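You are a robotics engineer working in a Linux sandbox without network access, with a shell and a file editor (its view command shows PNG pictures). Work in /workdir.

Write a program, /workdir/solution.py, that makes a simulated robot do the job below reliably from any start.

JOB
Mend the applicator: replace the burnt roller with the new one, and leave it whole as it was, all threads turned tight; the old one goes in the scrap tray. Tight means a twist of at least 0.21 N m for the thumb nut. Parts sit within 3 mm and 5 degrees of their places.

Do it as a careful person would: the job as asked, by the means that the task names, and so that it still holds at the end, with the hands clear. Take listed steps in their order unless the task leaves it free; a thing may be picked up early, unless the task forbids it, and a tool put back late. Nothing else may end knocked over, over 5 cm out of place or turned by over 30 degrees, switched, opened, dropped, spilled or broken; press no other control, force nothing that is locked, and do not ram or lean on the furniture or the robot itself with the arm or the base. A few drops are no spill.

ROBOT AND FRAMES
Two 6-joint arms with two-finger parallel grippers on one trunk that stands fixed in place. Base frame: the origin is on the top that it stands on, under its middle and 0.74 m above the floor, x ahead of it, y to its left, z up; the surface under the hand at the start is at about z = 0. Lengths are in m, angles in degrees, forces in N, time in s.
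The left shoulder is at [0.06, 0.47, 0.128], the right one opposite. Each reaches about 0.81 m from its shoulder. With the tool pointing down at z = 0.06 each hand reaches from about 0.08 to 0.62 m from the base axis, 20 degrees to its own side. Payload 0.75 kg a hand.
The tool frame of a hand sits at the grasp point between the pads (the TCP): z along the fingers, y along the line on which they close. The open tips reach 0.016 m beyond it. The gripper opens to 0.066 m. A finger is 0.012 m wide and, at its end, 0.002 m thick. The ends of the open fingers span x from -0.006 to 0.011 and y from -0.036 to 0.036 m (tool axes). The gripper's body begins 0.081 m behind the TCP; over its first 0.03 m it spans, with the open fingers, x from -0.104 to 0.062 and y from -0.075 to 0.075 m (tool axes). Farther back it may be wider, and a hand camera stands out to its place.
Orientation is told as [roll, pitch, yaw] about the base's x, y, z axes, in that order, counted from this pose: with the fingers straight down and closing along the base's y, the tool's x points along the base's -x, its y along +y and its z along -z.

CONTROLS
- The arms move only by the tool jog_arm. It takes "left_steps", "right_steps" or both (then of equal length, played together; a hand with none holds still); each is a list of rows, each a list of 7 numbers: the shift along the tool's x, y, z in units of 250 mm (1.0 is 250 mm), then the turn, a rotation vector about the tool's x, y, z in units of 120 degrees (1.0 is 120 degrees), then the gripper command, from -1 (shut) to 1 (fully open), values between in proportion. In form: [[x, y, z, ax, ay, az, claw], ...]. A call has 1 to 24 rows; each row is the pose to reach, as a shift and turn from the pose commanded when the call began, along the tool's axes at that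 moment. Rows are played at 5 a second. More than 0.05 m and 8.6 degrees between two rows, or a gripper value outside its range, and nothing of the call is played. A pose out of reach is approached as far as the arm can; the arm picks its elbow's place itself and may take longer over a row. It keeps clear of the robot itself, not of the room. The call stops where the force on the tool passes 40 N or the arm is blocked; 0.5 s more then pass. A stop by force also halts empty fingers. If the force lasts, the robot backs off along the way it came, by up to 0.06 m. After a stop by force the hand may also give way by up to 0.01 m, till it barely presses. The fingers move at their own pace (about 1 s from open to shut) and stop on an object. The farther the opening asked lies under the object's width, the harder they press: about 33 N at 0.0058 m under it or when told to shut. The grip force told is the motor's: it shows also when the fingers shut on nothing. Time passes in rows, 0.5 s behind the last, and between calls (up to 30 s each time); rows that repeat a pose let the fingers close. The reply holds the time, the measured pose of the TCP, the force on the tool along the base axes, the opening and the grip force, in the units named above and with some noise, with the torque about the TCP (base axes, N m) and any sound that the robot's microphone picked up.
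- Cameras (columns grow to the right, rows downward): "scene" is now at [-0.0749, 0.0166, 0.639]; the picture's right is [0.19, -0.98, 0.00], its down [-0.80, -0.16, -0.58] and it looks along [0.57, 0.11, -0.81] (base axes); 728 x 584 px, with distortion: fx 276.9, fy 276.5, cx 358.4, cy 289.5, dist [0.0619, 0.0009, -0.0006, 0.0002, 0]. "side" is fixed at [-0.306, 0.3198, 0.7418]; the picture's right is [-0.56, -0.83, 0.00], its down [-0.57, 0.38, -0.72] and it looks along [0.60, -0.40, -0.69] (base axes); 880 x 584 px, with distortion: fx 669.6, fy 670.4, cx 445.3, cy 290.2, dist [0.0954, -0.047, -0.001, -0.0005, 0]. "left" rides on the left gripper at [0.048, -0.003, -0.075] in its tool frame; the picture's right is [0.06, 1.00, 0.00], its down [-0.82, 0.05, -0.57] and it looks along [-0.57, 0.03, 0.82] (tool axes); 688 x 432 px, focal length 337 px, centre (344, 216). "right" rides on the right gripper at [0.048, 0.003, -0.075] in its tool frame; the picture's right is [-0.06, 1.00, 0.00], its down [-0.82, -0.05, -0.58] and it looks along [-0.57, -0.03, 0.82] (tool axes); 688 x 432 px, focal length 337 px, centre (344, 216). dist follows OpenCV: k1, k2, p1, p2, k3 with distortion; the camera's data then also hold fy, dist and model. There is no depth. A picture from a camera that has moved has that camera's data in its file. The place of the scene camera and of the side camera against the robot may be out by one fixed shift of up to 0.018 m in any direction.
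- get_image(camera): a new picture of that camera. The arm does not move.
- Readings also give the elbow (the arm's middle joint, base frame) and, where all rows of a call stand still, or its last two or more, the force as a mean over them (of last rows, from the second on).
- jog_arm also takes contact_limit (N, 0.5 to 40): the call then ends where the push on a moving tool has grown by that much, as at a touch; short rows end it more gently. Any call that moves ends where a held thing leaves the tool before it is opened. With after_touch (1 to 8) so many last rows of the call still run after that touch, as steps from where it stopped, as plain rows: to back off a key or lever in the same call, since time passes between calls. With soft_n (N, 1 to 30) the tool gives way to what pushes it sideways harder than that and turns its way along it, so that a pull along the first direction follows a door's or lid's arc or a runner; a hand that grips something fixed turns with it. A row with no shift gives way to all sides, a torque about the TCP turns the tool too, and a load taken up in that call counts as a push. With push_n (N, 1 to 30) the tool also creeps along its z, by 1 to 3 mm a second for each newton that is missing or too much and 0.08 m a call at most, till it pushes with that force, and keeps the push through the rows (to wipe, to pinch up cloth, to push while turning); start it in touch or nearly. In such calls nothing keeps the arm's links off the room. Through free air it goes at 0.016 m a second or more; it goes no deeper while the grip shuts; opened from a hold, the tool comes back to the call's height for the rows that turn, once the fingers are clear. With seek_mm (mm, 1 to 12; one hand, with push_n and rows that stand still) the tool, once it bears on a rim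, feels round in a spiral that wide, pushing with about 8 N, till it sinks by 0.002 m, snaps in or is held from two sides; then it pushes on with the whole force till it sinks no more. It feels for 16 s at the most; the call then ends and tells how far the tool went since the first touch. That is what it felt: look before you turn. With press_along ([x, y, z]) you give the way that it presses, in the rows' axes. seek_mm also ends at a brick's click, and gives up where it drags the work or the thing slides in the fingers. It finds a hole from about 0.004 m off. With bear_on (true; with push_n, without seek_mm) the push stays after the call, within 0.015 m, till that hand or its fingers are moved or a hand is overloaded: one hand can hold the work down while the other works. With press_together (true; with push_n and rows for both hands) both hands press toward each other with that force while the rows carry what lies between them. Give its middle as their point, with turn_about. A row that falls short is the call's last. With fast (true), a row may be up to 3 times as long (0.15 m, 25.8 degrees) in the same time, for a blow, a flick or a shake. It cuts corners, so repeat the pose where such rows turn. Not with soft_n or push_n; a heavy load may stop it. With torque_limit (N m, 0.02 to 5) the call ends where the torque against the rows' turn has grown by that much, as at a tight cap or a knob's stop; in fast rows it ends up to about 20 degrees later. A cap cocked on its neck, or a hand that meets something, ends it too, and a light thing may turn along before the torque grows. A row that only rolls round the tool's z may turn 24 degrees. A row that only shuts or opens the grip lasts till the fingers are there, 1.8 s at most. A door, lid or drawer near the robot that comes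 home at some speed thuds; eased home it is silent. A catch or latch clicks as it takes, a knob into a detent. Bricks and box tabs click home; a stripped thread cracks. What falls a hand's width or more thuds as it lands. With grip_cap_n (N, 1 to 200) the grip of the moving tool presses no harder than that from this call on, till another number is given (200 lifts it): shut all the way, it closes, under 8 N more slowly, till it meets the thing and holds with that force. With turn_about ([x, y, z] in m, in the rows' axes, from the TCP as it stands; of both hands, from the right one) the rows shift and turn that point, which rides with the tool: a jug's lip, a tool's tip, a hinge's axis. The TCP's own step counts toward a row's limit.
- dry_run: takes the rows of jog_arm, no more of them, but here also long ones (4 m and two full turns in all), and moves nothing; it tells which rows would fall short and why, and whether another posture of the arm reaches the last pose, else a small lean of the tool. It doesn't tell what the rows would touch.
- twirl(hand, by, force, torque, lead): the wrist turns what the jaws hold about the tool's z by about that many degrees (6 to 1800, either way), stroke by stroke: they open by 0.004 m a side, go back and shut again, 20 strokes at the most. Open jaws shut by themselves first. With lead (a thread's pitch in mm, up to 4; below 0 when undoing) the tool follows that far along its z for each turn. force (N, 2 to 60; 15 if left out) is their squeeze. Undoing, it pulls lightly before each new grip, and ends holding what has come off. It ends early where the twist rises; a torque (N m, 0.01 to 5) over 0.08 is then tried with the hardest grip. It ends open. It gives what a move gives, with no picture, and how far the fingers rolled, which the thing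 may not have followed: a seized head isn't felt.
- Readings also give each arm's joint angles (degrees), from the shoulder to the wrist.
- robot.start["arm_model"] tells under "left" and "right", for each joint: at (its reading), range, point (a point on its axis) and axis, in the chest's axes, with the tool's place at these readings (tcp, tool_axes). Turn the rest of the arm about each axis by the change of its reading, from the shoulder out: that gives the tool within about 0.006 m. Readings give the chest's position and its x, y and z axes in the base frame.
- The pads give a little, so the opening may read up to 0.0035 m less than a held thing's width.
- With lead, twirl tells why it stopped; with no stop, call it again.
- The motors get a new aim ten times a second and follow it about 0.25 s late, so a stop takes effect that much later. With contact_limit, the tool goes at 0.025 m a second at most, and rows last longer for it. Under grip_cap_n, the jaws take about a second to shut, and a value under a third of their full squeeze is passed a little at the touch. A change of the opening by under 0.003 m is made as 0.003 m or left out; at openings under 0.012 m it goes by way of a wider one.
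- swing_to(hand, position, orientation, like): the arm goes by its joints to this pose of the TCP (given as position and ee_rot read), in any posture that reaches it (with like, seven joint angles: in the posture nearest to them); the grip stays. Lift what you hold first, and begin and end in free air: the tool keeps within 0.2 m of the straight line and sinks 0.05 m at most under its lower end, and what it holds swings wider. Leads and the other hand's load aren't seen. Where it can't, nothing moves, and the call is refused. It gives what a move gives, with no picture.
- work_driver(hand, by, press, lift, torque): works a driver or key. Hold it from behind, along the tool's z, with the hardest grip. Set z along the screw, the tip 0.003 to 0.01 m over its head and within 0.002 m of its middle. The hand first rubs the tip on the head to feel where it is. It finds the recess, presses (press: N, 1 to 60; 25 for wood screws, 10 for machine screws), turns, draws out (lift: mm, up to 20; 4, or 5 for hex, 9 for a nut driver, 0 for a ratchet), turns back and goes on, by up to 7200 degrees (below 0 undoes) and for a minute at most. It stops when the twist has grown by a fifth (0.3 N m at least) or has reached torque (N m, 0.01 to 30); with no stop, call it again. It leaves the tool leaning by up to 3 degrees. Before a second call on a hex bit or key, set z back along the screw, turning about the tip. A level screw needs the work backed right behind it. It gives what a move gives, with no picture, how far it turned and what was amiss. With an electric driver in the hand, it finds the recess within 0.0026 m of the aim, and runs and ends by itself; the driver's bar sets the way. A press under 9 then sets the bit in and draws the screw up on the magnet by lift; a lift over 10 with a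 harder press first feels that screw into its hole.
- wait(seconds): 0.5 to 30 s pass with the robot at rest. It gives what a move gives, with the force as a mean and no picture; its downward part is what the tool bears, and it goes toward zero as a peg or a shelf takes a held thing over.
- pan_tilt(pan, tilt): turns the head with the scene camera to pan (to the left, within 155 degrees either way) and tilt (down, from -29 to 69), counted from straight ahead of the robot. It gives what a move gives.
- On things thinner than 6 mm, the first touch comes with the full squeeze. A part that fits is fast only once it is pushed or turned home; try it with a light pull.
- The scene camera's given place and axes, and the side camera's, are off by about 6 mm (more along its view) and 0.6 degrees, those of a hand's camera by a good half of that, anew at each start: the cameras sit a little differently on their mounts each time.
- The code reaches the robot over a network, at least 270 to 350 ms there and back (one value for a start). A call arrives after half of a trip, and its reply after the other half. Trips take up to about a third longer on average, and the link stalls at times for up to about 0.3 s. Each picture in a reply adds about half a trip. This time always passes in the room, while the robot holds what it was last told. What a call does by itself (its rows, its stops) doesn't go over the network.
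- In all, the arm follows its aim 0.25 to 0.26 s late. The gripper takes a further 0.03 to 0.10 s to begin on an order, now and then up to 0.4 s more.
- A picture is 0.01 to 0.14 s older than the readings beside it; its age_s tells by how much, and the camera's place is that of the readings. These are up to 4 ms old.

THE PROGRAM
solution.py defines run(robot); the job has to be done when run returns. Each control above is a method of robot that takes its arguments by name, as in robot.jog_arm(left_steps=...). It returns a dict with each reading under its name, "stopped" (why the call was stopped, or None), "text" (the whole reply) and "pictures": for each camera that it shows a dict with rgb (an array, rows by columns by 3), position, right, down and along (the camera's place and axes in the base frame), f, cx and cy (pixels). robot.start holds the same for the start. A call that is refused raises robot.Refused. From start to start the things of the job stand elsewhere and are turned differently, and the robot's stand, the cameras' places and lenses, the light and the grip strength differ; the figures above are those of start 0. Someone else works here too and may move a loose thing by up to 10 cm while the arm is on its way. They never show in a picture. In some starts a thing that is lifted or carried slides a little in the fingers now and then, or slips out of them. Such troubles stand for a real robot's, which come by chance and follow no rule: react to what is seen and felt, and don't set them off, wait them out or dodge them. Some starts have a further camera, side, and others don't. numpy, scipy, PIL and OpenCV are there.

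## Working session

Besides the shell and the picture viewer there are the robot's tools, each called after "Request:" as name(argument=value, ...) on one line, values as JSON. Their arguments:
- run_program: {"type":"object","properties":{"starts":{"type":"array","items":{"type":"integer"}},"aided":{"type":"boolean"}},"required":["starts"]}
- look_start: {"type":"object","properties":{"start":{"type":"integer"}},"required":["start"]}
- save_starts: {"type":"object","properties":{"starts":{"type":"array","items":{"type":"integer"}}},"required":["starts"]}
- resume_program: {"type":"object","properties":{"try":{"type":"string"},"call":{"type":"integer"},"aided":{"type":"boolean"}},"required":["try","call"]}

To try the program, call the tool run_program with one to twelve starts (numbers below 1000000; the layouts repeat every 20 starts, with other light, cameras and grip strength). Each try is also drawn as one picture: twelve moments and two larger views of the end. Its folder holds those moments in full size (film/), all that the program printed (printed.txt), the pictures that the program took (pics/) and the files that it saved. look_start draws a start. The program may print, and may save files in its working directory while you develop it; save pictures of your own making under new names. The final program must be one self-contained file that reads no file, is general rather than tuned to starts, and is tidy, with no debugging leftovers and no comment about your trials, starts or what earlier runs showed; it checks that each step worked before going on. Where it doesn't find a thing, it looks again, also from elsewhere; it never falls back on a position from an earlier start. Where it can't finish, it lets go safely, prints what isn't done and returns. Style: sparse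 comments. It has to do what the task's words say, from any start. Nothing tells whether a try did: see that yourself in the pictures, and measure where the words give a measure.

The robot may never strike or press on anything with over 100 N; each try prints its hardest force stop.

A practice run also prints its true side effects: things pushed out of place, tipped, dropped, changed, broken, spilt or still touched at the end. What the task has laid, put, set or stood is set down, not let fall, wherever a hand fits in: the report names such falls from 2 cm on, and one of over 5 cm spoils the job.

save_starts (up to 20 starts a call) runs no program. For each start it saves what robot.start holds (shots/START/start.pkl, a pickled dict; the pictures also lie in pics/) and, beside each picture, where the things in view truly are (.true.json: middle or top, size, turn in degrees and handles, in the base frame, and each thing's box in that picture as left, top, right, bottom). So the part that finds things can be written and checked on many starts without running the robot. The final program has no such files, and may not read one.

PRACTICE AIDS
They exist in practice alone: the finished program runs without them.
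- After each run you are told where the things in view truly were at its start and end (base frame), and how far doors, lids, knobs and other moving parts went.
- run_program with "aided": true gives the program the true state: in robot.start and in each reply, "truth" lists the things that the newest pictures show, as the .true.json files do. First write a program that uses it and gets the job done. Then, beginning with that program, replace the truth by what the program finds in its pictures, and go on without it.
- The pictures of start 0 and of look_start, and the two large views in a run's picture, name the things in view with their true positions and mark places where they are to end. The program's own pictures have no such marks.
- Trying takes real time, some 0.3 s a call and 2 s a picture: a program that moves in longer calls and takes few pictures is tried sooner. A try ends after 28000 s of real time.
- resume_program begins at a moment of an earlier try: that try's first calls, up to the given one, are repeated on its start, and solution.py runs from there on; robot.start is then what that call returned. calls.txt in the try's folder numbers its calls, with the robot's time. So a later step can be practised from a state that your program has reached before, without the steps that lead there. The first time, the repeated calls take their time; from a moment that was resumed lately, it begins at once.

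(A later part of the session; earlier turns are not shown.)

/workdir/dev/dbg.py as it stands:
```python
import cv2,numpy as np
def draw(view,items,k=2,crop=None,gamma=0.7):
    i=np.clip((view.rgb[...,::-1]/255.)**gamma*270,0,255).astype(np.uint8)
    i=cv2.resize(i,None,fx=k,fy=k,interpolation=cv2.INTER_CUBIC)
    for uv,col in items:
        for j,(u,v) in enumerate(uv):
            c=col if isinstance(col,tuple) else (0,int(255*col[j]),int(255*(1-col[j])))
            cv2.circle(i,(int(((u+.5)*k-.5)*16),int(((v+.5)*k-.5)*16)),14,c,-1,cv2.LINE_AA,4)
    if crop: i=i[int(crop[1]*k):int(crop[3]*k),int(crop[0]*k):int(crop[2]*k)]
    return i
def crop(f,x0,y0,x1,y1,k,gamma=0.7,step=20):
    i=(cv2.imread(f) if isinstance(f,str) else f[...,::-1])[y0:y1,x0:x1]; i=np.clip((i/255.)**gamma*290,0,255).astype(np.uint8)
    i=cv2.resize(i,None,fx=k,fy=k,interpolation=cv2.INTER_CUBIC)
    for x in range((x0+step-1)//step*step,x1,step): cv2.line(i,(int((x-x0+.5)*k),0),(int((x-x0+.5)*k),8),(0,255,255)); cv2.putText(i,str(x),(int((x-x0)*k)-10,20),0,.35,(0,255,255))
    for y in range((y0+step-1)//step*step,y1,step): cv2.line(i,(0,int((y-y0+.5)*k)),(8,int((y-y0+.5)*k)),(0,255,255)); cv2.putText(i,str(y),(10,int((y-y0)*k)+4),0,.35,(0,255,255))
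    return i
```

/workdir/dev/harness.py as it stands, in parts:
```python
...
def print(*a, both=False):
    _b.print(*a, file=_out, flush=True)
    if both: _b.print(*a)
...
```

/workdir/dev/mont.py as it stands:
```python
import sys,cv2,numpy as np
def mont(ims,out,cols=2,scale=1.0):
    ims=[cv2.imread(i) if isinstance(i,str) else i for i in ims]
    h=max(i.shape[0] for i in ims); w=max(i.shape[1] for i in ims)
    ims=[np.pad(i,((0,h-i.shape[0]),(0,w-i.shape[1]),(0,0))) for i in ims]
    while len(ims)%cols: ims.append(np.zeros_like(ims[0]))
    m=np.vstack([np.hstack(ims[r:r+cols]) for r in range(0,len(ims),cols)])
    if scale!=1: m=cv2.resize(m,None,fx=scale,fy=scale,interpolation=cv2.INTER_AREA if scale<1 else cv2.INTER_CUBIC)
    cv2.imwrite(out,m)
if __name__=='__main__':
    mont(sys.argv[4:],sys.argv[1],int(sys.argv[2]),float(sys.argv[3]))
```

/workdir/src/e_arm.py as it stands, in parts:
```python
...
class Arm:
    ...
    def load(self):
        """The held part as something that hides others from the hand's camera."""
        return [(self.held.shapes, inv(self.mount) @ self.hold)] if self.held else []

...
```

```bash
cd /workdir && cat src/h_job.py; cat dev/harness.py; cat dev/sum.sh
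```

```text
# ---------------------------------------------------------------- the job

STROKE = 220.
FEED = 0.00125 * STROKE / 360  # the nut's travel in one stroke
TIGHT, TIGHT_ENOUGH = 0.33, 0.26  # twist beyond the wrist's own friction; the second is for fingers that slip sooner
TRIES = [(0, 0), (0, 0), (1.2, 0), (-1.2, 0), (0, 1.2), (0, -1.2)]  # mm beside where the pins are seen


class Job(Hands):
    def __init__(self, robot):
        super().__init__(robot)
        self.loose = self.tight = self.inspected = False

    # ------------------------------------------------------------ the thread

    def on_nut(self, arm, wrist, height=0.):
        """The tool over the seated nut, with the last joint at this angle."""
        T = raised(self.bench.machine.pose @ self.bench.nut.rest, height)
        return standing(*T[:3, 3], arm.bearing(T[:3, 3]) + arm.side * wrist) @ self.bench.nut.grasps[0]

    def see_nut(self, arm, wrist):
        self.calibrate(arm)
        arm.grip(self.bench.nut.opening)
        self.travel(arm, self.on_nut(arm, wrist, 0.04))
        view = arm.look()
        self.sight(arm, view)
        if not self.on_pins(view, self.bench.nut):
            raise Trouble('the thumb nut is not on its stud')

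    def reach_nut(self, arm, wrist):
        goal = self.on_nut(arm, wrist)
        if (np.abs(gap(arm.tool, goal)[:3]) > (1.5, 1.5, 2.5)).any():
            arm.move(raised(goal, 0.012), pace=10)
            arm.move(goal, pace=4)

    def grip_nut(self, arm, force):
        arm.grip(0, force)
        if abs(arm.width - self.bench.nut.width) > 0.004:
            raise Trouble('the fingers missed the thumb nut')

    def strokes(self, arm, way, count, force, **options):
        """Turn the nut down (way 1) or up (way -1), till it meets its stop."""
        nut, wrist = self.bench.nut, way * arm.side * STROKE / 2
        for stroke in range(count):
            if stroke:
                arm.roll(-way * STROKE)
            self.reach_nut(arm, wrist)
            self.grip_nut(arm, force)
            stopped = arm.roll(way * STROKE, **options)
            arm.grip(nut.opening - 0.006)
            nut.rise = float(np.clip(nut.rise - way * FEED, 0, THREAD))
            if stopped:
                break
        arm.rise(0.03)

    def unscrew(self):
        arm, nut = self.nearest_arm(), self.bench.nut
        wrist = -arm.side * STROKE / 2
        self.see_nut(arm, wrist)
        self.strokes(arm, -1, int((THREAD - nut.rise) / FEED) + 2, 200)
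        self.see_nut(arm, wrist)
        if nut.rise < THREAD - 0.0015:
            raise Trouble('the thumb nut is not loose')
        self.loose, nut.rise = True, THREAD

    def screw(self):
        arm, nut = self.nearest_arm(), self.bench.nut
        wrist = arm.side * STROKE / 2
        self.see_nut(arm, wrist)
        self.strokes(arm, 1, int(nut.rise / FEED) + 3, 15, torque_limit=0.1)
        self.see_nut(arm, wrist / 2)
        if nut.rise > 0.0012:
            raise Trouble('the thumb nut is not down')
        self.reach_nut(arm, wrist / 2)
        arm.roll(4)
        friction, most = np.clip(arm.twist, 0, 0.2), 0.
        self.grip_nut(arm, 200)
        for _ in range(50):
            arm.roll(1.5)
            most = max(most, arm.twist - friction)
            if most > TIGHT:
                break
        arm.grip(nut.opening)
        arm.rise(0.04)
        if most < TIGHT_ENOUGH:
            raise Trouble('the thumb nut is not tight')
        self.tight = True

    # ------------------------------------------------------------ the parts

    def park(self, part, near=None):
        """Stand a part on the table."""
        if near is None:
            near = 0.7 * self.bench.machine.pose[:3, 3] + 0.3 * self.nearest_arm(part.pose[:3, 3]).shoulder
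        for places in islice(self.free_spots(part, near, lean_of(part.pose)), 12):
            if plan := self.plan(part, places, 0.065):
                arm, grip, start, end = plan
                self.take(arm, part, grip, start)
                return self.set_down(arm, end)
        raise Trouble(f'no hand can move the {part.name}')

    def put_away(self, arm):
        """Stand the held part on the table, however it sits in the fingers."""
        with suppress(Trouble):
            self.see_hold(arm, arm.look())
        near = 0.7 * self.bench.machine.pose[:3, 3] + 0.3 * arm.shoulder
        for places in self.free_spots(arm.held, near, tilt_of(arm.hold)):
            effort, end = self.easiest(arm, arm.held, inv(arm.hold), places, 0.065)
            if np.isfinite(effort):
                return self.set_down(arm, end)
        raise Trouble(f'there is no place for the {arm.held.name}')

    def fetch(self, part, place, lift):
        """Take a part so that it can go to a place. Where no hand reaches both, it is only brought nearer."""
        plan = self.plan(part, [place], lift, 25)
        if plan is None:
            self.park(part, (place[:3, 3] + part.pose[:3, 3]) / 2)
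            raise Trouble(f'the {part.name} has to be taken anew')
        arm, grip, start, end = plan
        self.take(arm, part, grip, start)
        return arm, end

    def scrap(self):
        tray, part = self.bench.tray, self.bench.old
        arm, _ = self.fetch(part, levelled(tray.pose, 0.004), 0.065)
        goal = self.viewpoint(arm, tray.pose[:3, 3], 0.18)
        if goal is not None:
            self.travel(arm, goal)
            view = arm.look()
            self.see_hold(arm, view)
            self.spot(arm, view, tray, 0.025)
        effort, end = self.easiest(arm, part, inv(arm.hold), [levelled(tray.pose, 0.004)], 0.065)
        if not np.isfinite(effort):
            raise Trouble(f'the {arm.name} hand does not reach the scrap tray')
        self.set_down(arm, end, tray.tint)

    def mount(self, part):
        bench = self.bench
        rest = raised(part.seat, THREAD if part is bench.nut else 0.)
        entry = part.entry - (rest - part.seat)[2, 3]
        arm, end = self.fetch(part, bench.machine.pose @ rest, entry + 0.02)
        spin = standing(0, 0, 0, yaw_of(inv(bench.machine.pose) @ end)) if len(part.spins) > 1 else np.eye(4)
        tilt = tilt_of(end @ inv(arm.hold))

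        def tool(height, beside=(0, 0)):
            return pose(None, (*np.array(beside) * MM, height)) @ bench.machine.pose @ rest @ spin @ inv(arm.hold)

        for beside in TRIES:
            aside = [tool(entry + 0.02) @ pose(None, (0, side, 0)) for side in (-0.028, 0.028)]
            self.travel(arm, min(aside, key=lambda T: self.effort(arm, T, 0., arm.width, bench.solids(part))))
            view = arm.look()
            self.see_hold(arm, view)
            self.sight(arm, view)
            if tilt_of(tool(0)) > tilt + 12:
                raise Trouble(f'the {part.name} has tipped in the fingers')
            for last in (False, False, False, True):
                arm.move(tool(entry + 0.018, beside), pace=10)
                arm.move(tool(entry + 0.011, beside), pace=5)
                if norm(arm.move(tool(entry + 0.004, beside), pace=4)[:2]) < 0.7 or last:
                    break
            if arm.lower(tool(0, beside), entry + 0.004, 0.003, 9) < 0.003:
                break
            arm.rise(tool(entry + 0.02)[2, 3] - arm.tool[2, 3], pace=8)
        else:
            raise Trouble(f'the {part.name} does not go on')
        self.let_go(arm)
        view = arm.look()
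        self.sight(arm, view)
        if not self.on_pins(view, part):
            raise Trouble(f'the {part.name} is not on its seat')

    def inspect(self):
        """See that the burnt roller is still in the tray."""
        bench = self.bench
        self.clear_hands()
        self.inspected = True
        if not bench.old.looks_like(bench.fit(self.look_around(), bench.old, bench.old.pose, (10, 10, 3, 1, 1, 5)).search(10)):
            bench.old.lose()
            bench.tray.lose()

    # ------------------------------------------------------------ order of work

    def next_step(self):
        bench = self.bench
        if self.calibration is None:
            return self.survey,
        for arm in self.arms:
            if arm.held:
                return self.put_away, arm
        for thing in (bench.tray, *bench.parts):
            if thing.pose is None:
                return self.search, thing
        for part in bench.parts:
            if not (part.seated or part.stands or part is bench.old and bench.scrapped):
                return self.park, part
        if bench.old.seated and bench.nut.seated:
            return (self.park, bench.nut) if self.loose else (self.unscrew,)
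        if bench.old.seated and bench.bridge.seated:
            return self.park, bench.bridge
        if not bench.scrapped:
            return self.scrap,
        for part in (bench.new, bench.bridge, bench.nut):
            if not part.seated or part is not bench.nut and part.rise > 0.0025 and not bench.nut.seated:
                return self.mount, part
        if not self.tight:
            return self.screw,
        return None if self.inspected else (self.inspect,)

    def recover(self):
        """Open empty fingers and get them clear."""
        self.loose = False
        for arm in self.arms:
            if arm.tool[2, 3] < 0.2:
                with suppress(Trouble):
                    if not arm.held and arm.claw < 0:
                        arm.grip(max(arm.width + 0.012, 0.045))
                    arm.rise(0.05)

    def leave(self):
        """Leave whatever is still held on the surface below it, and take the hands away."""
        for arm in self.arms:
            with suppress(Trouble):
                if arm.held:
                    height = apply(arm.tool @ arm.hold, arm.held.points)[:, 2].min()
                    arm.lower(raised(arm.tool, -height), height, 0.004, 5)
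                    self.let_go(arm)
        for arm in self.arms:
            with suppress(Trouble):
                self.withdraw(arm)

    def undone(self):
        bench = self.bench
        checks = {'the burnt roller is not in the scrap tray': bench.scrapped,
                  'the new roller is not on its shaft': bench.new.seated,
                  'the bridge is not on its pins': bench.bridge.seated,
                  'the thumb nut is not tightened': self.tight}
        return [text for text, done in checks.items() if not done]

    def do(self):
        troubles = 0
        self.get_ready()
        for _ in range(60):
            step = self.next_step()
            if step is None or troubles > (14 if step[0] == self.put_away else 12):
                break
            try:
                step[0](*step[1:])
            except Trouble as trouble:
                print(f'Setback: {trouble}.')
                troubles += 1
                self.recover()
        self.leave()
        print('Not done: ' + '; '.join(self.undone()) + '.' if self.undone() else 'Done.')


def run(robot):
    Job(robot).do()


# ================================================================ development harness
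import pickle, time as _time, traceback as _tb
np.set_printoptions(suppress=True, linewidth=200, precision=3)
NOTES = []; LOG = []; MOVES = []; VIEWS = []; STATE = {'n': 0, 'pic': 0, 'robot': None, 'job': None}
import builtins as _b
_out = open('detail.txt', 'w')
def print(*a, both=False):
    _b.print(*a, file=_out, flush=True)
    if both: _b.print(*a)
class Spy:
    def __init__(s, robot):
        s.r = robot; s.start = robot.start; s.Refused = robot.Refused; s.truth = robot.start.get('truth'); s.last = robot.start
    def __getattr__(s, name):
        def call(**kw):
            r = getattr(s.r, name)(**kw); STATE['n'] += 1
            if name == 'get_image': STATE['pic'] += 1; s.truth = r.get('truth')
            else: s.last = r
            LOG.append((name, kw, {k: (v if k != 'pictures' else {c: {a: b for a, b in p.items() if a != 'rgb'} for c, p in v.items()}) for k, v in r.items()}))
            extra = [l for l in r['text'].split('\n') if 'sound' in l.lower() or 'heard' in l.lower()]
            if r.get('stopped') or extra:
                print('   #%d %s %s -> %s | %s' % (STATE['n'], name, {k: v for k, v in kw.items() if 'steps' not in k}, r.get('stopped'), extra))
            return r
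        return call
NAMES = {'bridge': 'bearing bridge', 'leaflet': 'applicator leaflet'}
def truth(name):
    for t in STATE['robot'].truth or []:
        if t['name'] == NAMES.get(name, name) and 'centre' in t: return '%s z %s yaw %s tilt %s' % (t['centre'][:2], t['foot_top_z'], t['yaw'], t['tilt'])
    return ''
def overlay(view, items, k=1.5, gamma=0.8):
    i = np.clip((view.rgb[..., ::-1] / 255.) ** gamma * 260, 0, 255).astype(np.uint8)
    i = cv2.resize(i, None, fx=k, fy=k, interpolation=cv2.INTER_CUBIC)
    for uv, col in items:
        for j, (u, v) in enumerate(uv):
            c = col if isinstance(col, tuple) else (0, int(255 * col[j]), int(255 * (1 - col[j])))
            cv2.circle(i, (int(((u + .5) * k - .5) * 16), int(((v + .5) * k - .5) * 16)), 18, c, -1, cv2.LINE_AA, 4)
    return i
def show(tag, fit):
    view = fit.view; view.fits = getattr(view, 'fits', []) + [fit]
    cv2.imwrite('v%03d.jpg' % getattr(view, 'n', STATE['n']), overlay(view, [(view.project(apply(f.T, f.points)), f.hits) for f in view.fits if f.count]))
def P(T, raw=False): return '[%.1f %.1f %.1f | yaw %.1f lean %.1f]' % (*(T[:3, 3] / MM), yaw_of(T), lean_of(T) if raw else min(lean_of(T), 180 - lean_of(T))) if T is not None else 'None'
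def spy(cls, name, after=None, before=None):
    if not hasattr(cls, name): return
    f = getattr(cls, name)
    def g(self, *a, **k):
        if before: before(self, *a, **k)
        try: r = f(self, *a, **k)
        except Exception as e:
            if not getattr(e, 'told', 0): e.told = 1; NOTES.append('!! #%d %s in %s: %s' % (STATE['n'], type(e).__name__, name, e)); print(NOTES[-1])
            raise
        if after: after(self, r, *a, **k)
        return r
    setattr(cls, name, g)
def _moved(arm, r, path, free=True, **k):
    MOVES.append((STATE['n'], arm.name, path[0], path[-1], arm.q, arm.aim, arm.way, arm.drift, free, arm.held and arm.held.name))
    print('   #%d %s to %s miss %s F %s w %.1f' % (STATE['n'], arm.name, P(arm.tool_at(path[-1])), np.round(gap(arm.tool_at(path[-1]), arm.tool), 1), STATE['robot'].last[arm.name + '_force'], arm.width / MM))
spy(Arm, 'follow', _moved)
spy(Arm, 'grip', lambda arm, r, width, *a: width or print('   #%d %s grip w %.1f F %.1f at %s' % (STATE['n'], arm.name, arm.width / MM, arm.squeeze, P(arm.tool))))
def _looked(arm, v):
    v.n = STATE['n']
    VIEWS.append(dict(n=STATE['n'], arm=arm.name, q=arm.q, camera=v.camera, tool=arm.tool, mount=arm.mount, width=arm.width, errors=arm.errors.copy(), held=arm.held and arm.held.name, hold=arm.hold,
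                      poses={t.name: t.pose for t in STATE['job'].bench.things()}, seated=[p.name for p in STATE['job'].bench.parts if p.seated]))
spy(Arm, 'look', _looked)
spy(Arm, 'roll', lambda arm, r, a, *b, **k: (abs(a) < 50 or k or 0) and print('   #%d roll %.0f q7 %.1f twist %.2f w %.1f %s' % (STATE['n'], a, arm.q[5], arm.twist, arm.width / MM, P(arm.tool))))
spy(Arm, 'lower', lambda arm, r, *a, **k: print('  #%d lower ends %.1f above' % (STATE['n'], r / MM)))
spy(Hands, 'on_pins', lambda s, r, view, part: _fit('on_pins ' + part.name, r, '%s true %s' % (r and np.round(r.tint(), 2), truth(part.name))))
spy(Bench, 'share', lambda s, r, view, *a, **k: hasattr(view, 'q') and len(a[0]) > 24 and print('  #%d floor' % STATE['n'], r))
def _fit(tag, fit, more=''):
    if fit is None: return print('  #%d %s: none' % (STATE['n'], tag))
    if not fit.count: return print('  #%d %s: empty' % (STATE['n'], tag))
    show(tag, fit); print('  #%d %s q %.2f n %d x %s %s %s' % (STATE['n'], tag, fit.quality, fit.count, np.round(fit.x, 1), '' if tag.startswith('hold') else P(fit.pose, True), more))
spy(Hands, 'sight', lambda s, r, arm, view, *a, **k: _fit('sight ' + arm.name, r, np.round(gap(s.calibration.place(), r.pose), 1)))
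spy(Hands, 'spot', lambda s, r, arm, view, thing, *a, **k: getattr(thing, 'seated', 0) or _fit('spot ' + thing.name, r, '%s true %s' % (np.round(r.tint(), 2), truth(thing.name))))
spy(Hands, 'see_hold', lambda s, r, arm, view, *a, **k: _fit('hold ' + arm.held.name, r, 'in tool %s %s true %s' % (np.round(arm.hold[:3, 3] / MM, 1), np.round(arm.hold[:3, 2], 3), truth(arm.held.name)) + ' is ' + P(arm.tool @ arm.hold)))
spy(Bench, 'find', lambda s, r, view, thing, *a, **k: _fit('find ' + thing.name, r, '%s true %s' % (r and np.round(apply(r.pose, thing.middle) / MM), truth(thing.name))))
spy(Hands, 'plan', lambda s, r, part, *a, **k: print('  plan', part.name, r and (r[0].name, 'tilt %.0f' % tilt_of(r[1]), P(r[-2] @ r[1]), P(r[-1] @ r[1]))))
for _n in STEPS if 'STEPS' in globals() else ('survey', 'search', 'unscrew', 'screw', 'tighten', 'park', 'scrap', 'mount', 'take', 'set_down', 'let_go', 'travel', 'calibrate', 'insert', 'recover', 'inspect', 'put_away', 'fetch', 'look_for', 'leave'):
    spy(Job, _n, before=None if _n in ('travel', 'calibrate') else lambda s, *a, _n=_n, **k: print('== #%d t=%.0f %s %s' % (STATE['n'], STATE['robot'].last['time'], _n, ' '.join(x.name for x in a if hasattr(x, 'name')))))
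spy(Job, '__init__', lambda s, *a: STATE.update(job=s))
_run = run
def run(robot):
    t0 = _time.process_time(); STATE['robot'] = Spy(robot)
    try: _run(STATE['robot'])
    except Exception as e: print(_tb.format_exc()); NOTES.append('CRASH %r' % e)
    finally:
        pickle.dump(dict(log=LOG, moves=MOVES, views=VIEWS), open('log.pkl', 'wb'))
        print('\n'.join(NOTES), both=True)
        print('calls', STATE['n'], 'pictures', STATE['pic'], 'cpu %.0f' % (_time.process_time() - t0), 'time', STATE['robot'].last['time'], both=True)
#!/bin/bash
# short digest of runs
cd /workdir/runs
for r in $(ls -d $1* | sort -V); do echo -n "$r lower: "; grep "lower ends\|roll [0-9] " $r/detail.txt | awk '/lower/{printf "%s ",$4} /roll/{printf "[%s] ",$7}'; echo -n " floor: "; grep " floor " $r/detail.txt | sed 's/.*floor (\([0-9]*\), np.float64(\(....\).*/\1:\2/' | tr '\n' ' '; echo; done
```

View /workdir/start0/pics/000_side.png

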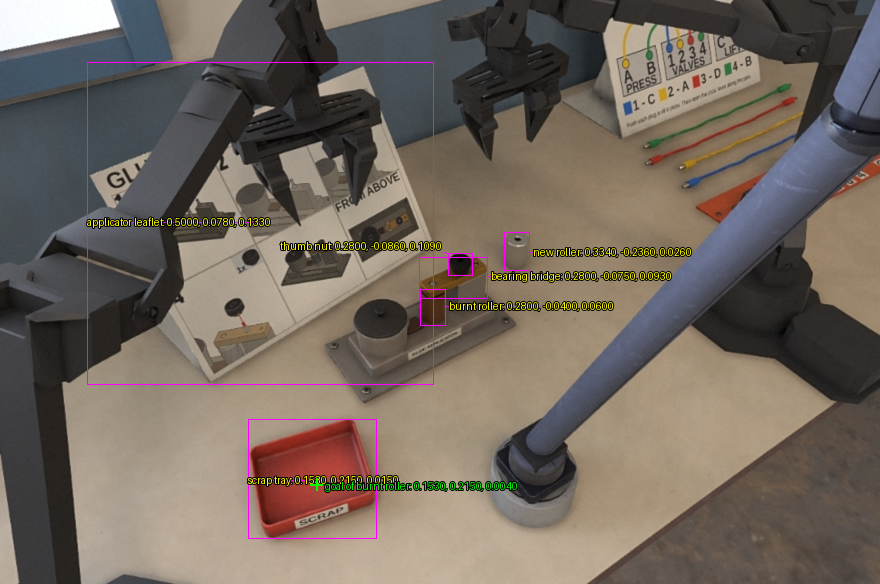

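```bash
cd /workdir && cat dev/lib.py dev/bias.py dev/bias2.py dev/bias3.py; dev/sum.sh 019; dev/sum.sh 018; dev/sum.sh 017
```

```text
import glob,pickle,sys
for _f in sorted(glob.glob('/workdir/src/[a-y]_*.py')): exec(compile(open(_f).read(),_f,'exec'))
np.set_printoptions(suppress=True,linewidth=200)
from dbg import draw,crop
from mont import mont
def rot(rpy): return Rotation.from_euler('xyz', rpy, degrees=True).as_matrix() @ FINGERS_DOWN
import json
def load_views(run):
    D=pickle.load(open(f'/workdir/runs/{run}/log.pkl','rb')); out=[]
    files=[f for f in sorted(glob.glob(f'/workdir/runs/{run}/pics/*.png')) if not f.split('/')[-1].startswith('000')]
    pics=[(i+1,r) for i,(name,kw,r) in enumerate(D['log']) if name=='get_image']
    assert len(files)==len(pics),(len(files),len(pics))
    byn={w['n']:w for w in D['views']}
    for f,(n,r) in zip(files,pics):
        c,p=list(r['pictures'].items())[0]; p=dict(p); p['rgb']=cv2.imread(f)[...,::-1]
        v=View(p); v.n,v.file,v.name,v.truth=n,f,c,r.get('truth')
        if n in byn:
            w=byn[n]; v.__dict__.update({k:w[k] for k in w if k!='n'}); v.blind=finger_mask(v,w['mount'],w['width'])
        out.append(v)
    return out
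def true_things(s,cam='scene'):
    t=json.load(open(glob.glob(f'/workdir/shots/{s}/pics/*{cam}*.true.json')[0]))['things']
    return {x['name']:x for x in t if 'centre' in x}
WHOLE=MACHINE+placed(ROLLER,standing(0,0,.034))+placed(BRIDGE,standing(0,-.035,.087))+placed(NUT,standing(0,-.046,.099))
from lib import *
import re
np.set_printoptions(precision=2)
B=Bench(); parts={p.name:p for p in B.parts}; mid={'thumb nut':.01,'bridge':.006,'new roller':.026}
TN={'bridge':'bearing bridge'}
out={k:[] for k in mid}; cases=[]
for run in sorted(sum([glob.glob(f'../runs/{p}*') for p in sys.argv[1:]],[])):
    run=run.split('/')[-1]; V=load_views(run)
    t0={t['name']:t for t in V[1].truth if 'centre' in t}
    shaft=np.array(t0['thumb nut']['centre'][:2])+[0,.046]
    for v in V:
        if getattr(v,'held',None) in mid and norm((v.tool[:3,3]-v.poses['applicator']@[0,-.03,.13,1][:3][:0].__class__([0,-.03,.13,1]) if 0 else v.tool[:3,3]-apply(v.poses['applicator'],(0,-.03,.13)))[:2])<.05 and v.tool[2,3]>.13 and ('burnt roller' not in v.seated):
            t={t['name']:t for t in v.truth if 'centre' in t}.get(TN.get(v.held,v.held))
            if t is None or t['tilt']>3: continue
            v.true=np.r_[np.array(t['centre'][:2])-shaft,np.mean(t['foot_top_z'])]; v.run=run; cases.append(v)
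pickle.dump(cases,open('cases.pkl','wb')); print(len(cases))
from lib import *
np.set_printoptions(precision=2)
cases=pickle.load(open('cases.pkl','rb'))
B=Bench(); parts={p.name:p for p in B.parts}; mid={'thumb nut':.01,'bridge':.006,'new roller':.026}
out={k:[] for k in mid}
for v in cases:
    part=parts[v.held]
    for p in B.parts: p.seated=p.name in v.seated
    shapes, pads = placed(part.shapes, v.hold), (0.002, 0, 0.006)
    h=Fit(v, shapes, inv(v.mount), (3, 0.7, 3, 0.5, 0.5, 1.5), pads).search(30)
    H=h.T@v.hold
    m=Fit(v,B.assembly(),inv(v.camera)@v.poses['applicator'],(2,2,2,1,1,1),Calibration.PIVOT,[(part.shapes,H)]).search(16)
    est=apply(inv(m.T)@H,(0,0,mid[v.held])); R=(inv(m.T)@inv(v.mount))[:3,:3]
    d=R.T@(v.true-est)/MM
    out[v.held].append([*d,m.count,*(R.T@turn_of(inv(m.pose)))[:2],*h.x[[0,1,2]],*(R.T@(inv(m.T)@H)[:3,2])[:2]*57.3])
for k,v in out.items():
    v=np.array(v); print(k,len(v),'true-est tool xyz, n, machine lean(tool axes), hold x, rel tilt\n mean',v.mean(0),'\n sd  ',v.std(0))
    if '-v' in sys.argv: print(v)
from lib import *
np.set_printoptions(precision=2)
cases=pickle.load(open('cases.pkl','rb'))
B=Bench(); parts={p.name:p for p in B.parts}; mid={'thumb nut':.01,'bridge':.006,'new roller':.026}
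ims=[]
for v in cases:
    part=parts[v.held]
    if v.held!='thumb nut': continue
    for p in B.parts: p.seated=p.name in v.seated
    shapes, pads = placed(part.shapes, v.hold), (0.002, 0, 0.006)
    h=Fit(v, shapes, inv(v.mount), (3, 0.7, 3, 0.5, 0.5, 1.5), pads).search(30)
    H=h.T@v.hold; row=[]
    for dy in (-1.5,0,1.5):
        m=Fit(v,B.assembly(),inv(v.camera)@v.poses['applicator']@standing(0,dy*MM),(2,2,2,1,1,1),Calibration.PIVOT,[(part.shapes,H)]).search(16)
        est=apply(inv(m.T)@H,(0,0,mid[v.held])); row+=[*(v.true-est)/MM, m.quality]
    print(v.run,v.n,v.seated,np.array(row),v.true*1000)
    if v.run=='018_start11' and v.n==222:
        i=cv2.resize(np.clip((v.rgb[...,::-1]/255)**.8*260,0,255).astype(np.uint8),None,fx=2,fy=2,interpolation=cv2.INTER_CUBIC)
        for f in (m,h):
            for (a,b),c in zip(v.project(apply(f.T,f.points)),f.hits): cv2.circle(i,(int((a*2+.5)*16),int((b*2+.5)*16)),20,(0,int(255*c),int(255*(1-c))),-1,cv2.LINE_AA,4)
        cv2.imwrite('m.png',i[:700,200:1200])
019_start1 lower: -1.5 -1.2 1.4 -0.8 -1.1 -2.8 [0.01] [0.25] [0.26] [0.16] [0.12] [0.15] [0.24] [0.29] [0.33] [0.30] [0.38]  floor: 96:0.98 0:0.0) 83:0.98 
019_start2 lower: -0.8 -0.4 1.2 -0.3 -0.3 3.7 -1.8 [0.03] [0.37]  floor: 92:0.98 14:0.0) 65:0.98 
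019_start6 lower: -1.1 0.8 1.9 0.7 26.4 26.5 25.5 0.4 3.7 -0.9 [-0.00] [0.26] [0.18] [0.12] [0.21] [0.22] [0.27] [0.36]  floor: 88:0.98 0:0.0) 63:0.98 
019_start8 lower: -0.1 1.4 2.3 -0.3 23.1 25.6 24.8 -0.1 4.0 4.8 -1.0 [0.03] [0.34] [0.51]  floor: 88:0.98 0:0.0) 86:0.98 
019_start9 lower: -0.2 -0.7 1.4 -0.2 25.4 25.7 25.6 25.6 25.8 26.2 112.1  floor: 92:0.98 0:0.0) 85:0.98 
019_start13 lower: -0.2 0.1 1.1 -0.4 -0.6 -1.8 [-0.01] [0.33]  floor: 96:0.98 0:0.0) 61:0.98 
018_start1 lower: -1.6  floor: 
018_start6 lower: -1.1 0.8 2.1 -0.5 13.9 19.6 22.8 16.7  floor: 
018_start7 lower: -0.9 -0.7 2.7 0.1 -1.6 -0.8 [0.40]  floor: 
018_start9 lower: -0.4 -0.5  floor: 
018_start10 lower: -0.4 0.8 2.0 0.6 -0.3 1.4 [0.39]  floor: 
018_start11 lower: -0.2 -0.1 3.0 0.3 -0.7 4.5 -0.5 [0.39]  floor: 
018_start13 lower: 0.0 0.2  floor: 
018_start14 lower: -0.1 0.2 1.4 -0.6 -0.7 4.4 -0.8 [0.34] [0.41]  floor: 
017_start0 lower: 2.1 1.3 2.6 -0.1 -1.4 4.4 -0.9 [0.33] [0.27] [0.13] [0.07] [0.22] [0.36] [0.36] [0.33] [0.38] [0.45]  floor: 
017_start3 lower: -0.8 -1.8 1.3 0.3 0.6 -0.5 [0.40]  floor: 
017_start5 lower: -0.6 0.7 -0.2 0.1 -0.5 -2.3 [0.44]  floor: 
017_start16 lower: -1.3 -0.7 2.7 0.4 -2.0 -1.4 [0.32] [0.45]  floor: 
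```

```bash
cd /workdir && sed -n '/mount bridge/,/screw/p' runs/019_start6/detail.txt | cut -c1-230 | grep -v "^   #.* to " | head -90
```

```text
== #200 t=377 mount bridge
== #200 t=377 fetch bridge
  plan bridge ('right', 'tilt 0', '[287.4 -358.8 17.6 | yaw -179.9 lean 0.2]', '[274.5 -81.4 104.9 | yaw -90.1 lean 0.3]')
== #200 t=377 take right bridge
  #203 spot bridge q 0.77 n 111 x [ 1.9  0.7 -0.5 -0.   0.  -0. ] [293.8 -358.1 -0.9 | yaw -89.9 lean 0.1] [-0.67  0.23  0.68] true [0.299, -0.358] z [0.0, 0.012] yaw -180.0 tilt 0
  #205 spot bridge q 0.80 n 136 x [-0.1 -0.4  0.3 -0.  -0.2 -0. ] [293.7 -358.5 -0.5 | yaw -90.0 lean 0.3] [-0.75  0.24  0.71] true [0.299, -0.358] z [0.0, 0.012] yaw -180.0 tilt 0
   #210 right grip w 25.6 F 33.1 at [290.1 -358.6 19.3 | yaw -179.9 lean 0.4]
  #212 hold bridge q 0.91 n 230 x [ 1.6 -0.2 -1.6  0.1 -0.1  0. ]  in tool [-1.9 -0.2 18.2] [ 0.001  0.005 -1.   ] true [0.298, -0.358] z [0.061, 0.073] yaw -180.0 tilt 0 is [291.5 -358.5 61.7 | yaw -89.9 lean 0.2]
  #214 hold bridge q 0.86 n 223 x [ 0.4  0.2 -0.7  0.   0.2  0.3]  in tool [-1.4  0.  17.5] [-0.003  0.006 -1.   ] true [0.252, -0.075] z [0.134, 0.146] yaw -91.0 tilt 1 is [246.0 -78.0 133.9 | yaw -0.8 lean 0.3]
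  #214 sight right q 0.62 n 234 x [ 0.1 -0.3 -0.7  0.4  0.  -0.1] [275.2 -40.9 -0.5 | yaw -0.0 lean 0.3] [ 0.1  0.3 -0.5  0.3  0.  -0.1]
  #219 lower ends 26.4 above
  #222 hold bridge q 0.86 n 223 x [-0.   0.   0.   0.   0.2  0.1]  in tool [-1.4  0.  17.5] [-0.007  0.006 -1.   ] true [0.253, -0.073] z [0.13, 0.143] yaw -90.0 tilt 1 is [247.6 -76.2 130.9 | yaw -0.0 lean 0.1]
  #222 sight right q 0.61 n 242 x [ 0.3  0.  -0.7  0.5 -0.   0. ] [275.5 -40.4 -0.5 | yaw 0.0 lean 0.4] [ 0.3  0.6 -0.5  0.4 -0.   0. ]
  #234 lower ends 26.5 above
  #237 hold bridge q 0.85 n 224 x [-0.2 -0.1  0.5  0.  -0.  -0.1]  in tool [-1.6 -0.1 18. ] [-0.006  0.007 -1.   ] true [0.253, -0.072] z [0.132, 0.145] yaw -90.0 tilt 1 is [248.4 -74.8 132.1 | yaw 0.1 lean 0.3]
  #237 sight right q 0.64 n 235 x [-0.  -0.1 -1.   0.3 -0.2 -0.1] [275.7 -40.5 -0.8 | yaw -0.0 lean 0.3] [ 0.2  0.3 -0.8  0.3 -0.1 -0.1]
  #246 lower ends 25.5 above
  #249 hold bridge q 0.84 n 224 x [-0.2 -0.1  0.5  0.  -0.  -0.1]  in tool [-1.8 -0.1 18.5] [-0.006  0.007 -1.   ] true [0.253, -0.074] z [0.132, 0.144] yaw -90.0 tilt 0 is [248.1 -75.6 131.6 | yaw 0.3 lean 0.3]
  #249 sight right q 0.64 n 242 x [ 0.1  0.  -0.7  0.4 -0.  -0. ] [275.8 -40.1 -0.5 | yaw 0.0 lean 0.4] [ 0.2  0.5 -0.5  0.4 -0.  -0. ]
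  #264 lower ends 0.4 above
== #264 t=472 let_go right
  #267 sight right q 0.58 n 614 x [-0.3 -0.2 -0.1 -0.3 -0.1  0. ] [275.4 -41.1 -0.2 | yaw 0.0 lean 0.3] [-0.2 -0.5 -0.2 -0.3 -0.1  0. ]
  #267 on_pins bridge q 0.86 n 137 x [-0.2  0.2 -0.  -0.  -0.   0.1] [275.1 -75.5 86.9 | yaw 0.2 lean 0.3] [-0.43  0.2   0.61] true [0.28, -0.075] z [0.087, 0.099] yaw -90.0 tilt 0
== #267 t=476 mount thumb nut
== #267 t=476 fetch thumb nut
  plan thumb nut ('right', 'tilt 0', '[139.5 -239.2 18.7 | yaw -105.0 lean 0.1]', '[275.3 -86.5 127.0 | yaw -90.0 lean 0.3]')
== #267 t=476 take right thumb nut
  #270 spot thumb nut q 0.69 n 74 x [ 1.8  4.9 -0.3  0.2 -0.1 -0. ] [141.3 -234.3 -1.6 | yaw 60.0 lean 0.1] [-1.72 -0.05 -0.15] true [0.144, -0.232] z [0.0, 0.02] yaw -14.0 tilt 0
  #272 spot thumb nut q 0.60 n 92 x [ 0.5 -0.1  0.5  0.   0.1  0. ] [141.7 -234.3 -1.2 | yaw 60.0 lean 0.1] [-1.82 -0.05 -0.16] true [0.144, -0.232] z [0.0, 0.02] yaw -14.0 tilt 0
   #277 right grip w 31.2 F 32.8 at [141.1 -234.5 19.7 | yaw -104.8 lean 0.4]
  #279 hold thumb nut q 0.68 n 120 x [ 1.9  0.  -1.2 -0.   0.3  0. ]  in tool [ 1.8  0.  19.7] [-0.008  0.002 -1.   ] true [0.144, -0.233] z [0.061, 0.081] yaw -14.0 tilt 0 is [140.5 -236.2 59.8 | yaw 75.1 lean 0.4]
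  #281 hold thumb nut q 0.63 n 120 x [-0.5  0.   0.6  0.1  0.2 -0. ]  in tool [ 1.4  0.  20.3] [-0.012  0.003 -1.   ] true [0.25, -0.085] z [0.133, 0.153] yaw 1.0 tilt 1 is [246.1 -86.2 132.5 | yaw 90.0 lean 0.9]
  #281 sight right q 0.69 n 411 x [ 0.1 -0.2  0.2 -0.1 -0.  -0.1] [275.8 -40.9 0.1 | yaw -0.0 lean 0.1] [ 0.2 -0.3  0.1 -0.1 -0.  -0.1]
  #287 lower ends 3.7 above
  #290 hold thumb nut q 0.77 n 116 x [ 0.1 -0.1 -0.8  0.1  4.8  0. ]  in tool [ 2.7 -0.1 19.4] [-0.096  0.005 -0.995] true [0.252, -0.087] z [0.133, 0.155] yaw 1.0 tilt 3 is [248.1 -88.6 134.2 | yaw 90.1 lean 4.6]
  #290 sight right q 0.66 n 410 x [ 0.   0.3  0.1 -0.   0.  -0.1] [275.5 -40.5 0.1 | yaw -0.1 lean 0.1] [-0.   0.2  0.1 -0.   0.  -0.1]
  #298 lower ends -0.9 above
== #298 t=524 let_go right
  #301 sight right q 0.62 n 529 x [-0.3  0.1 -0.1 -0.2 -0.1 -0. ] [275.5 -40.7 -0.2 | yaw -0.0 lean 0.2] [-0.1 -0.2 -0.2 -0.2 -0.1 -0. ]
  #301 on_pins thumb nut q 0.68 n 98 x [ 0.2  0.1  7.3 -0.1  0.  -0. ] [275.4 -86.3 106.3 | yaw -0.0 lean 0.3] [-1.58 -0.06 -0.16] true [0.28, -0.086] z [0.107, 0.127] yaw 1.0 tilt 0
== #301 t=527 screw 
```

```bash
cd /workdir/dev && python bias.py 019 && python bias2.py -v; python - <<'E'
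from lib import *
for v in pickle.load(open('cases.pkl','rb')): print(v.run,v.n,v.held,np.round(v.true*1000,1))
E
```

```text
44
thumb nut 9 true-est tool xyz, n, machine lean(tool axes), hold x, rel tilt
 mean [  0.81  -0.19  -1.49 419.     0.15  -0.15  -0.3   -0.04   0.59  -1.12   0.09] 
 sd   [ 0.75  0.46  0.62 30.79  0.12  0.09  0.53  0.06  0.8   1.06  0.14]
[[  0.68  -0.64  -2.29 440.     0.4   -0.28  -0.11  -0.04   0.08  -0.51  -0.12]
 [  0.2   -0.6   -1.9  445.     0.14  -0.31  -0.12  -0.01   0.17  -0.7   -0.09]
 [  0.45  -0.4   -1.39 482.     0.2   -0.06   0.33  -0.04   2.32  -0.68   0.06]
 [  0.85   0.43  -1.85 379.     0.08  -0.11  -0.15  -0.01   0.15  -1.05   0.09]
 [  0.84   0.44  -0.69 412.    -0.04  -0.13  -0.45   0.02   0.59  -0.71   0.19]
 [  2.84   0.43  -2.47 419.     0.05  -0.05  -1.7   -0.18   1.75  -1.11   0.33]
 [  0.47  -0.64  -0.77 402.     0.1   -0.2   -0.1    0.     0.08  -0.38   0.01]
 [  0.32  -0.15  -1.08 411.     0.21  -0.11  -0.19  -0.08   0.05  -0.87   0.05]
 [  0.66  -0.56  -1.01 381.     0.18  -0.1   -0.18  -0.01   0.1   -4.04   0.26]]
bridge 29 true-est tool xyz, n, machine lean(tool axes), hold x, rel tilt
 mean [-32.79  -0.41   0.5  158.59   0.09   0.12  -0.07  -0.01   0.04  -0.68   0.2 ] 
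 sd   [24.11  0.48  0.53 79.99  0.1   0.24  0.5   0.21  0.37  2.22  0.11]
[[  0.97  -0.31  -0.65 267.     0.14   0.31  -0.12  -0.07   0.58   1.46   0.28]
 [  0.55  -0.14  -0.41 278.     0.01   0.24  -0.12   0.01   0.48   0.91   0.17]
 [  0.45  -0.13  -0.13 255.    -0.03   0.28  -0.16  -0.16   0.41   1.8    0.1 ]
 [  0.38  -0.54   0.52 236.     0.03   0.34   0.43   0.21  -0.73  -0.17   0.33]
 [ -0.32  -0.85   1.25 244.    -0.01   0.47  -0.03   0.02   0.03  -0.38   0.37]
 [ -0.14   0.14   0.82 235.    -0.16   0.33  -0.16  -0.08   0.46  -0.35   0.4 ]
 [  0.92  -0.64   0.53 241.    -0.02   0.42  -0.19  -0.07   0.55  -0.32   0.42]
 [  0.14   0.13   0.07 261.    -0.02   0.69   0.08   0.03  -0.17  -0.11  -0.04]
 [  0.74   0.33  -0.15 208.     0.1    0.33  -0.11  -0.05   0.35  -8.22  -0.1 ]
 [  0.7    0.46  -0.63 224.     0.03   0.43  -0.21  -0.05   0.32  -8.94  -0.07]
 [-51.34  -0.99  -0.39 201.     0.39   0.38   0.99   0.58  -1.04   0.25   0.2 ]
 [-50.95  -1.27   0.56 198.     0.26   0.32   0.07   0.17  -0.17   0.16   0.2 ]
 [-51.69  -1.58   0.2  201.     0.22   0.22  -0.04   0.03   0.06   0.11   0.2 ]
 [-51.02  -0.77   1.08 200.     0.11   0.13  -0.06   0.07  -0.03   0.04   0.21]
 [-51.2   -1.08   0.76 200.     0.2    0.07  -0.04  -0.05   0.02  -0.05   0.2 ]
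 [-52.16  -1.28   1.15 198.     0.2    0.06   0.27   0.26  -0.54  -0.3    0.2 ]
 [-49.55  -0.56   0.23 119.    -0.05  -0.1   -2.42  -0.28   0.79  -0.26   0.22]
 [-49.65  -0.27   0.55  71.     0.11  -0.11  -0.24  -0.79  -0.09  -0.28   0.22]
 [-49.73  -0.19   0.75  70.     0.11  -0.12   0.02  -0.03  -0.04  -0.32   0.22]
 [-49.73  -0.2    0.76  70.     0.12  -0.11   0.03  -0.02  -0.02  -0.39   0.22]
 [-49.77  -0.12   0.77  69.     0.09  -0.11   0.01   0.     0.02  -0.42   0.22]
 [-49.74  -0.19   0.73  70.     0.11  -0.12  -0.04   0.01   0.01  -0.41   0.21]
 [-49.75  -0.14   0.77  69.     0.09  -0.11   0.01  -0.01  -0.04  -0.44   0.21]
 [-49.79  -0.17   0.86  69.     0.1   -0.12   0.05  -0.    -0.02  -0.49   0.21]
 [-49.75  -0.21   0.82  69.     0.11  -0.11  -0.03   0.     0.03  -0.49   0.21]
 [-49.78  -0.29   0.86  69.     0.11  -0.13  -0.01   0.01  -0.02  -0.5    0.2 ]
 [-49.86  -0.34   0.95  69.     0.12  -0.14   0.     0.    -0.03  -0.5    0.19]
 [-49.84  -0.33   0.91  69.     0.12  -0.13   0.01   0.     0.02  -0.52   0.19]
 [-49.82  -0.29   0.94  69.     0.12  -0.13   0.02  -0.01  -0.05  -0.55   0.18]]
new roller 6 true-est tool xyz, n, machine lean(tool axes), hold x, rel tilt
 mean [  0.26  -0.01  -0.2  239.5    0.05   0.06   0.08  -0.02  -0.13  -3.18   0.02] 
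 sd   [ 0.17  0.29  0.26 14.55  0.23  0.2   0.03  0.02  0.02  4.61  0.39]
[[  0.28  -0.02  -0.21 258.     0.08   0.24   0.08  -0.02  -0.12   0.07   0.26]
 [  0.37  -0.01   0.02 246.     0.12  -0.01   0.12  -0.07  -0.14  -0.87  -0.84]
 [  0.17   0.5   -0.35 211.     0.28  -0.25   0.08  -0.    -0.14  -9.51   0.19]
 [  0.21  -0.49   0.19 234.     0.15   0.16   0.06  -0.01  -0.15   0.6    0.27]
 [  0.55  -0.11  -0.62 243.     0.12   0.32   0.03  -0.    -0.09   0.44   0.24]
 [  0.01   0.07  -0.24 245.    -0.44  -0.12   0.1   -0.01  -0.13  -9.82  -0.01]]
019_start1 160 new roller [-28.  -0. 138.]
019_start1 218 bridge [-28.  -36.  138.5]
019_start1 251 thumb nut [-27.  -45.  143.5]
019_start13 155 new roller [-29.    1.  139.5]
019_start13 219 bridge [-28.  -35.  136.5]
019_start13 250 thumb nut [-28.  -46.  144.5]
019_start2 173 new roller [-28.   8. 139.]
019_start2 216 bridge [-27.  -35.  135.5]
019_start2 248 thumb nut [-29. -46. 141.]
019_start2 258 thumb nut [-28. -45. 143.]
019_start6 167 new roller [-29.   1. 140.]
019_start6 214 bridge [-28. -35. 140.]
019_start6 222 bridge [-27.  -33.  136.5]
019_start6 237 bridge [-27.  -32.  138.5]
019_start6 249 bridge [-27. -34. 138.]
019_start6 281 thumb nut [-30. -45. 143.]
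019_start6 290 thumb nut [-28. -47. 144.]
019_start8 155 new roller [-29.   1. 140.]
019_start8 199 bridge [-27. -34. 137.]
019_start8 224 bridge [-28. -34. 139.]
019_start8 236 bridge [-27.  -35.  138.5]
019_start8 271 thumb nut [-28.  -45.  142.5]
019_start8 283 thumb nut [-27.  -45.  144.5]
019_start8 292 thumb nut [-25.  -45.  143.5]
019_start9 159 new roller [-27.   -6.  139.5]
019_start9 212 bridge [ 29.  -88.  137.5]
019_start9 222 bridge [ 27.  -87.  138.5]
019_start9 233 bridge [ 28. -87. 138.]
019_start9 242 bridge [ 28.  -86.  137.5]
019_start9 254 bridge [ 28.  -87.  138.5]
019_start9 263 bridge [ 27. -87. 139.]
019_start9 275 bridge [  1.  -87.  184.5]
019_start9 277 bridge [  1.  -88.  234.5]
019_start9 278 bridge [  1.  -88.  234.5]
019_start9 279 bridge [  1.  -88.  234.5]
019_start9 280 bridge [  1.  -88.  234.5]
019_start9 281 bridge [  1.  -88.  234.5]
019_start9 282 bridge [  1.  -88.  234.5]
019_start9 283 bridge [  1.  -88.  234.5]
019_start9 284 bridge [  1.  -88.  234.5]
019_start9 285 bridge [  1.  -88.  234.5]
019_start9 286 bridge [  1.  -88.  234.5]
019_start9 287 bridge [  1.  -88.  234.5]
019_start9 288 bridge [  1.  -88.  234.5]
```

View /workdir/runs/019_start6/v222.jpg

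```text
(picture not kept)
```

```bash
cd /workdir/dev && python - <<'E'
from lib import *
np.set_printoptions(precision=2)
for run in sorted(glob.glob('../runs/019*')+glob.glob('../runs/018*')+glob.glob('../runs/017*')):
    D=pickle.load(open(run+'/log.pkl','rb'))
    vs=[w for w in D['views'] if w['held']=='bridge']
    if vs:
        w=vs[-1]; print(run[8:],w['n'],w['arm'],w['errors'][:6],w['errors'][6:])
E
```

```text
017_start0 204 right [ 2.01  0.85 -0.12 -4.67 -0.29  0.04] [-0.96  0.1  -0.09 -0.25  0.01  0.  ]
017_start16 203 right [-1.83 -0.47  0.78  1.85  1.09 -1.22] [-1.    0.1   0.08 -0.09  0.11 -0.02]
017_start3 194 right [ 0.72  0.53  0.35 -0.81 -1.89  1.34] [-1.    0.   -0.08 -0.15 -0.03  0.03]
017_start5 197 left [ 3.11  0.68 -0.22 -5.09 -2.1  -1.86] [-0.47 -0.22  0.21  0.03 -0.13  0.04]
018_start10 199 right [ 0.02 -0.26  0.72 -0.55  0.53 -0.24] [-1.08  0.06 -0.07 -0.06 -0.18 -0.  ]
018_start11 192 right [-1.29 -0.35  0.62  4.56 -1.28 -0.97] [-1.09  0.13 -0.05 -0.27 -0.02 -0.02]
018_start13 101 right [-0.51  0.34 -0.49 -0.85 -0.87  0.52] [-0.93  0.03 -0.07 -0.03  0.1   0.01]
018_start14 196 right [ 0.6  -0.19  0.49 -0.55 -2.48 -0.39] [-1.05  0.03 -0.06 -0.1  -0.11 -0.01]
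018_start6 249 right [ 0.41 -0.44  0.62  0.18  0.1  -0.38] [-1.02  0.   -0.8  -0.21  0.02 -0.01]
018_start7 216 right [-0.92 -0.11  0.3   2.29 -1.5   0.78] [-0.95  0.05 -0.01 -0.18 -0.11  0.02]
018_start9 99 right [-0.2  -0.17  0.6   1.75  2.08 -1.01] [-0.95 -0.   -0.05 -0.24  0.05 -0.02]
019_start1 218 right [ 0.59  0.23 -0.09 -1.5   1.49 -0.49] [-0.95 -0.19 -0.17 -0.23  0.   -0.01]
019_start13 219 right [-0.3   0.05 -0.05 -0.98 -1.03  0.22] [-1.02  0.06 -0.11 -0.09  0.14  0.  ]
019_start2 216 right [ 0.57 -0.15  0.26 -0.41 -2.    1.61] [-1.25  0.18  0.27 -0.04 -0.09  0.03]
019_start6 249 right [ 0.28 -0.4   0.37  0.01  0.43 -0.75] [-1.33  0.08 -0.06 -0.31  0.06 -0.01]
019_start8 236 right [-0.5  -0.41  0.34  2.32 -2.17  1.8 ] [-1.42  0.   -0.15 -0.28  0.08  0.04]
019_start9 288 right [-1.66 -0.57  1.15  1.86  1.8  -1.4 ] [-0.89  0.41 -0.01 -0.12  0.19 -0.03]
```

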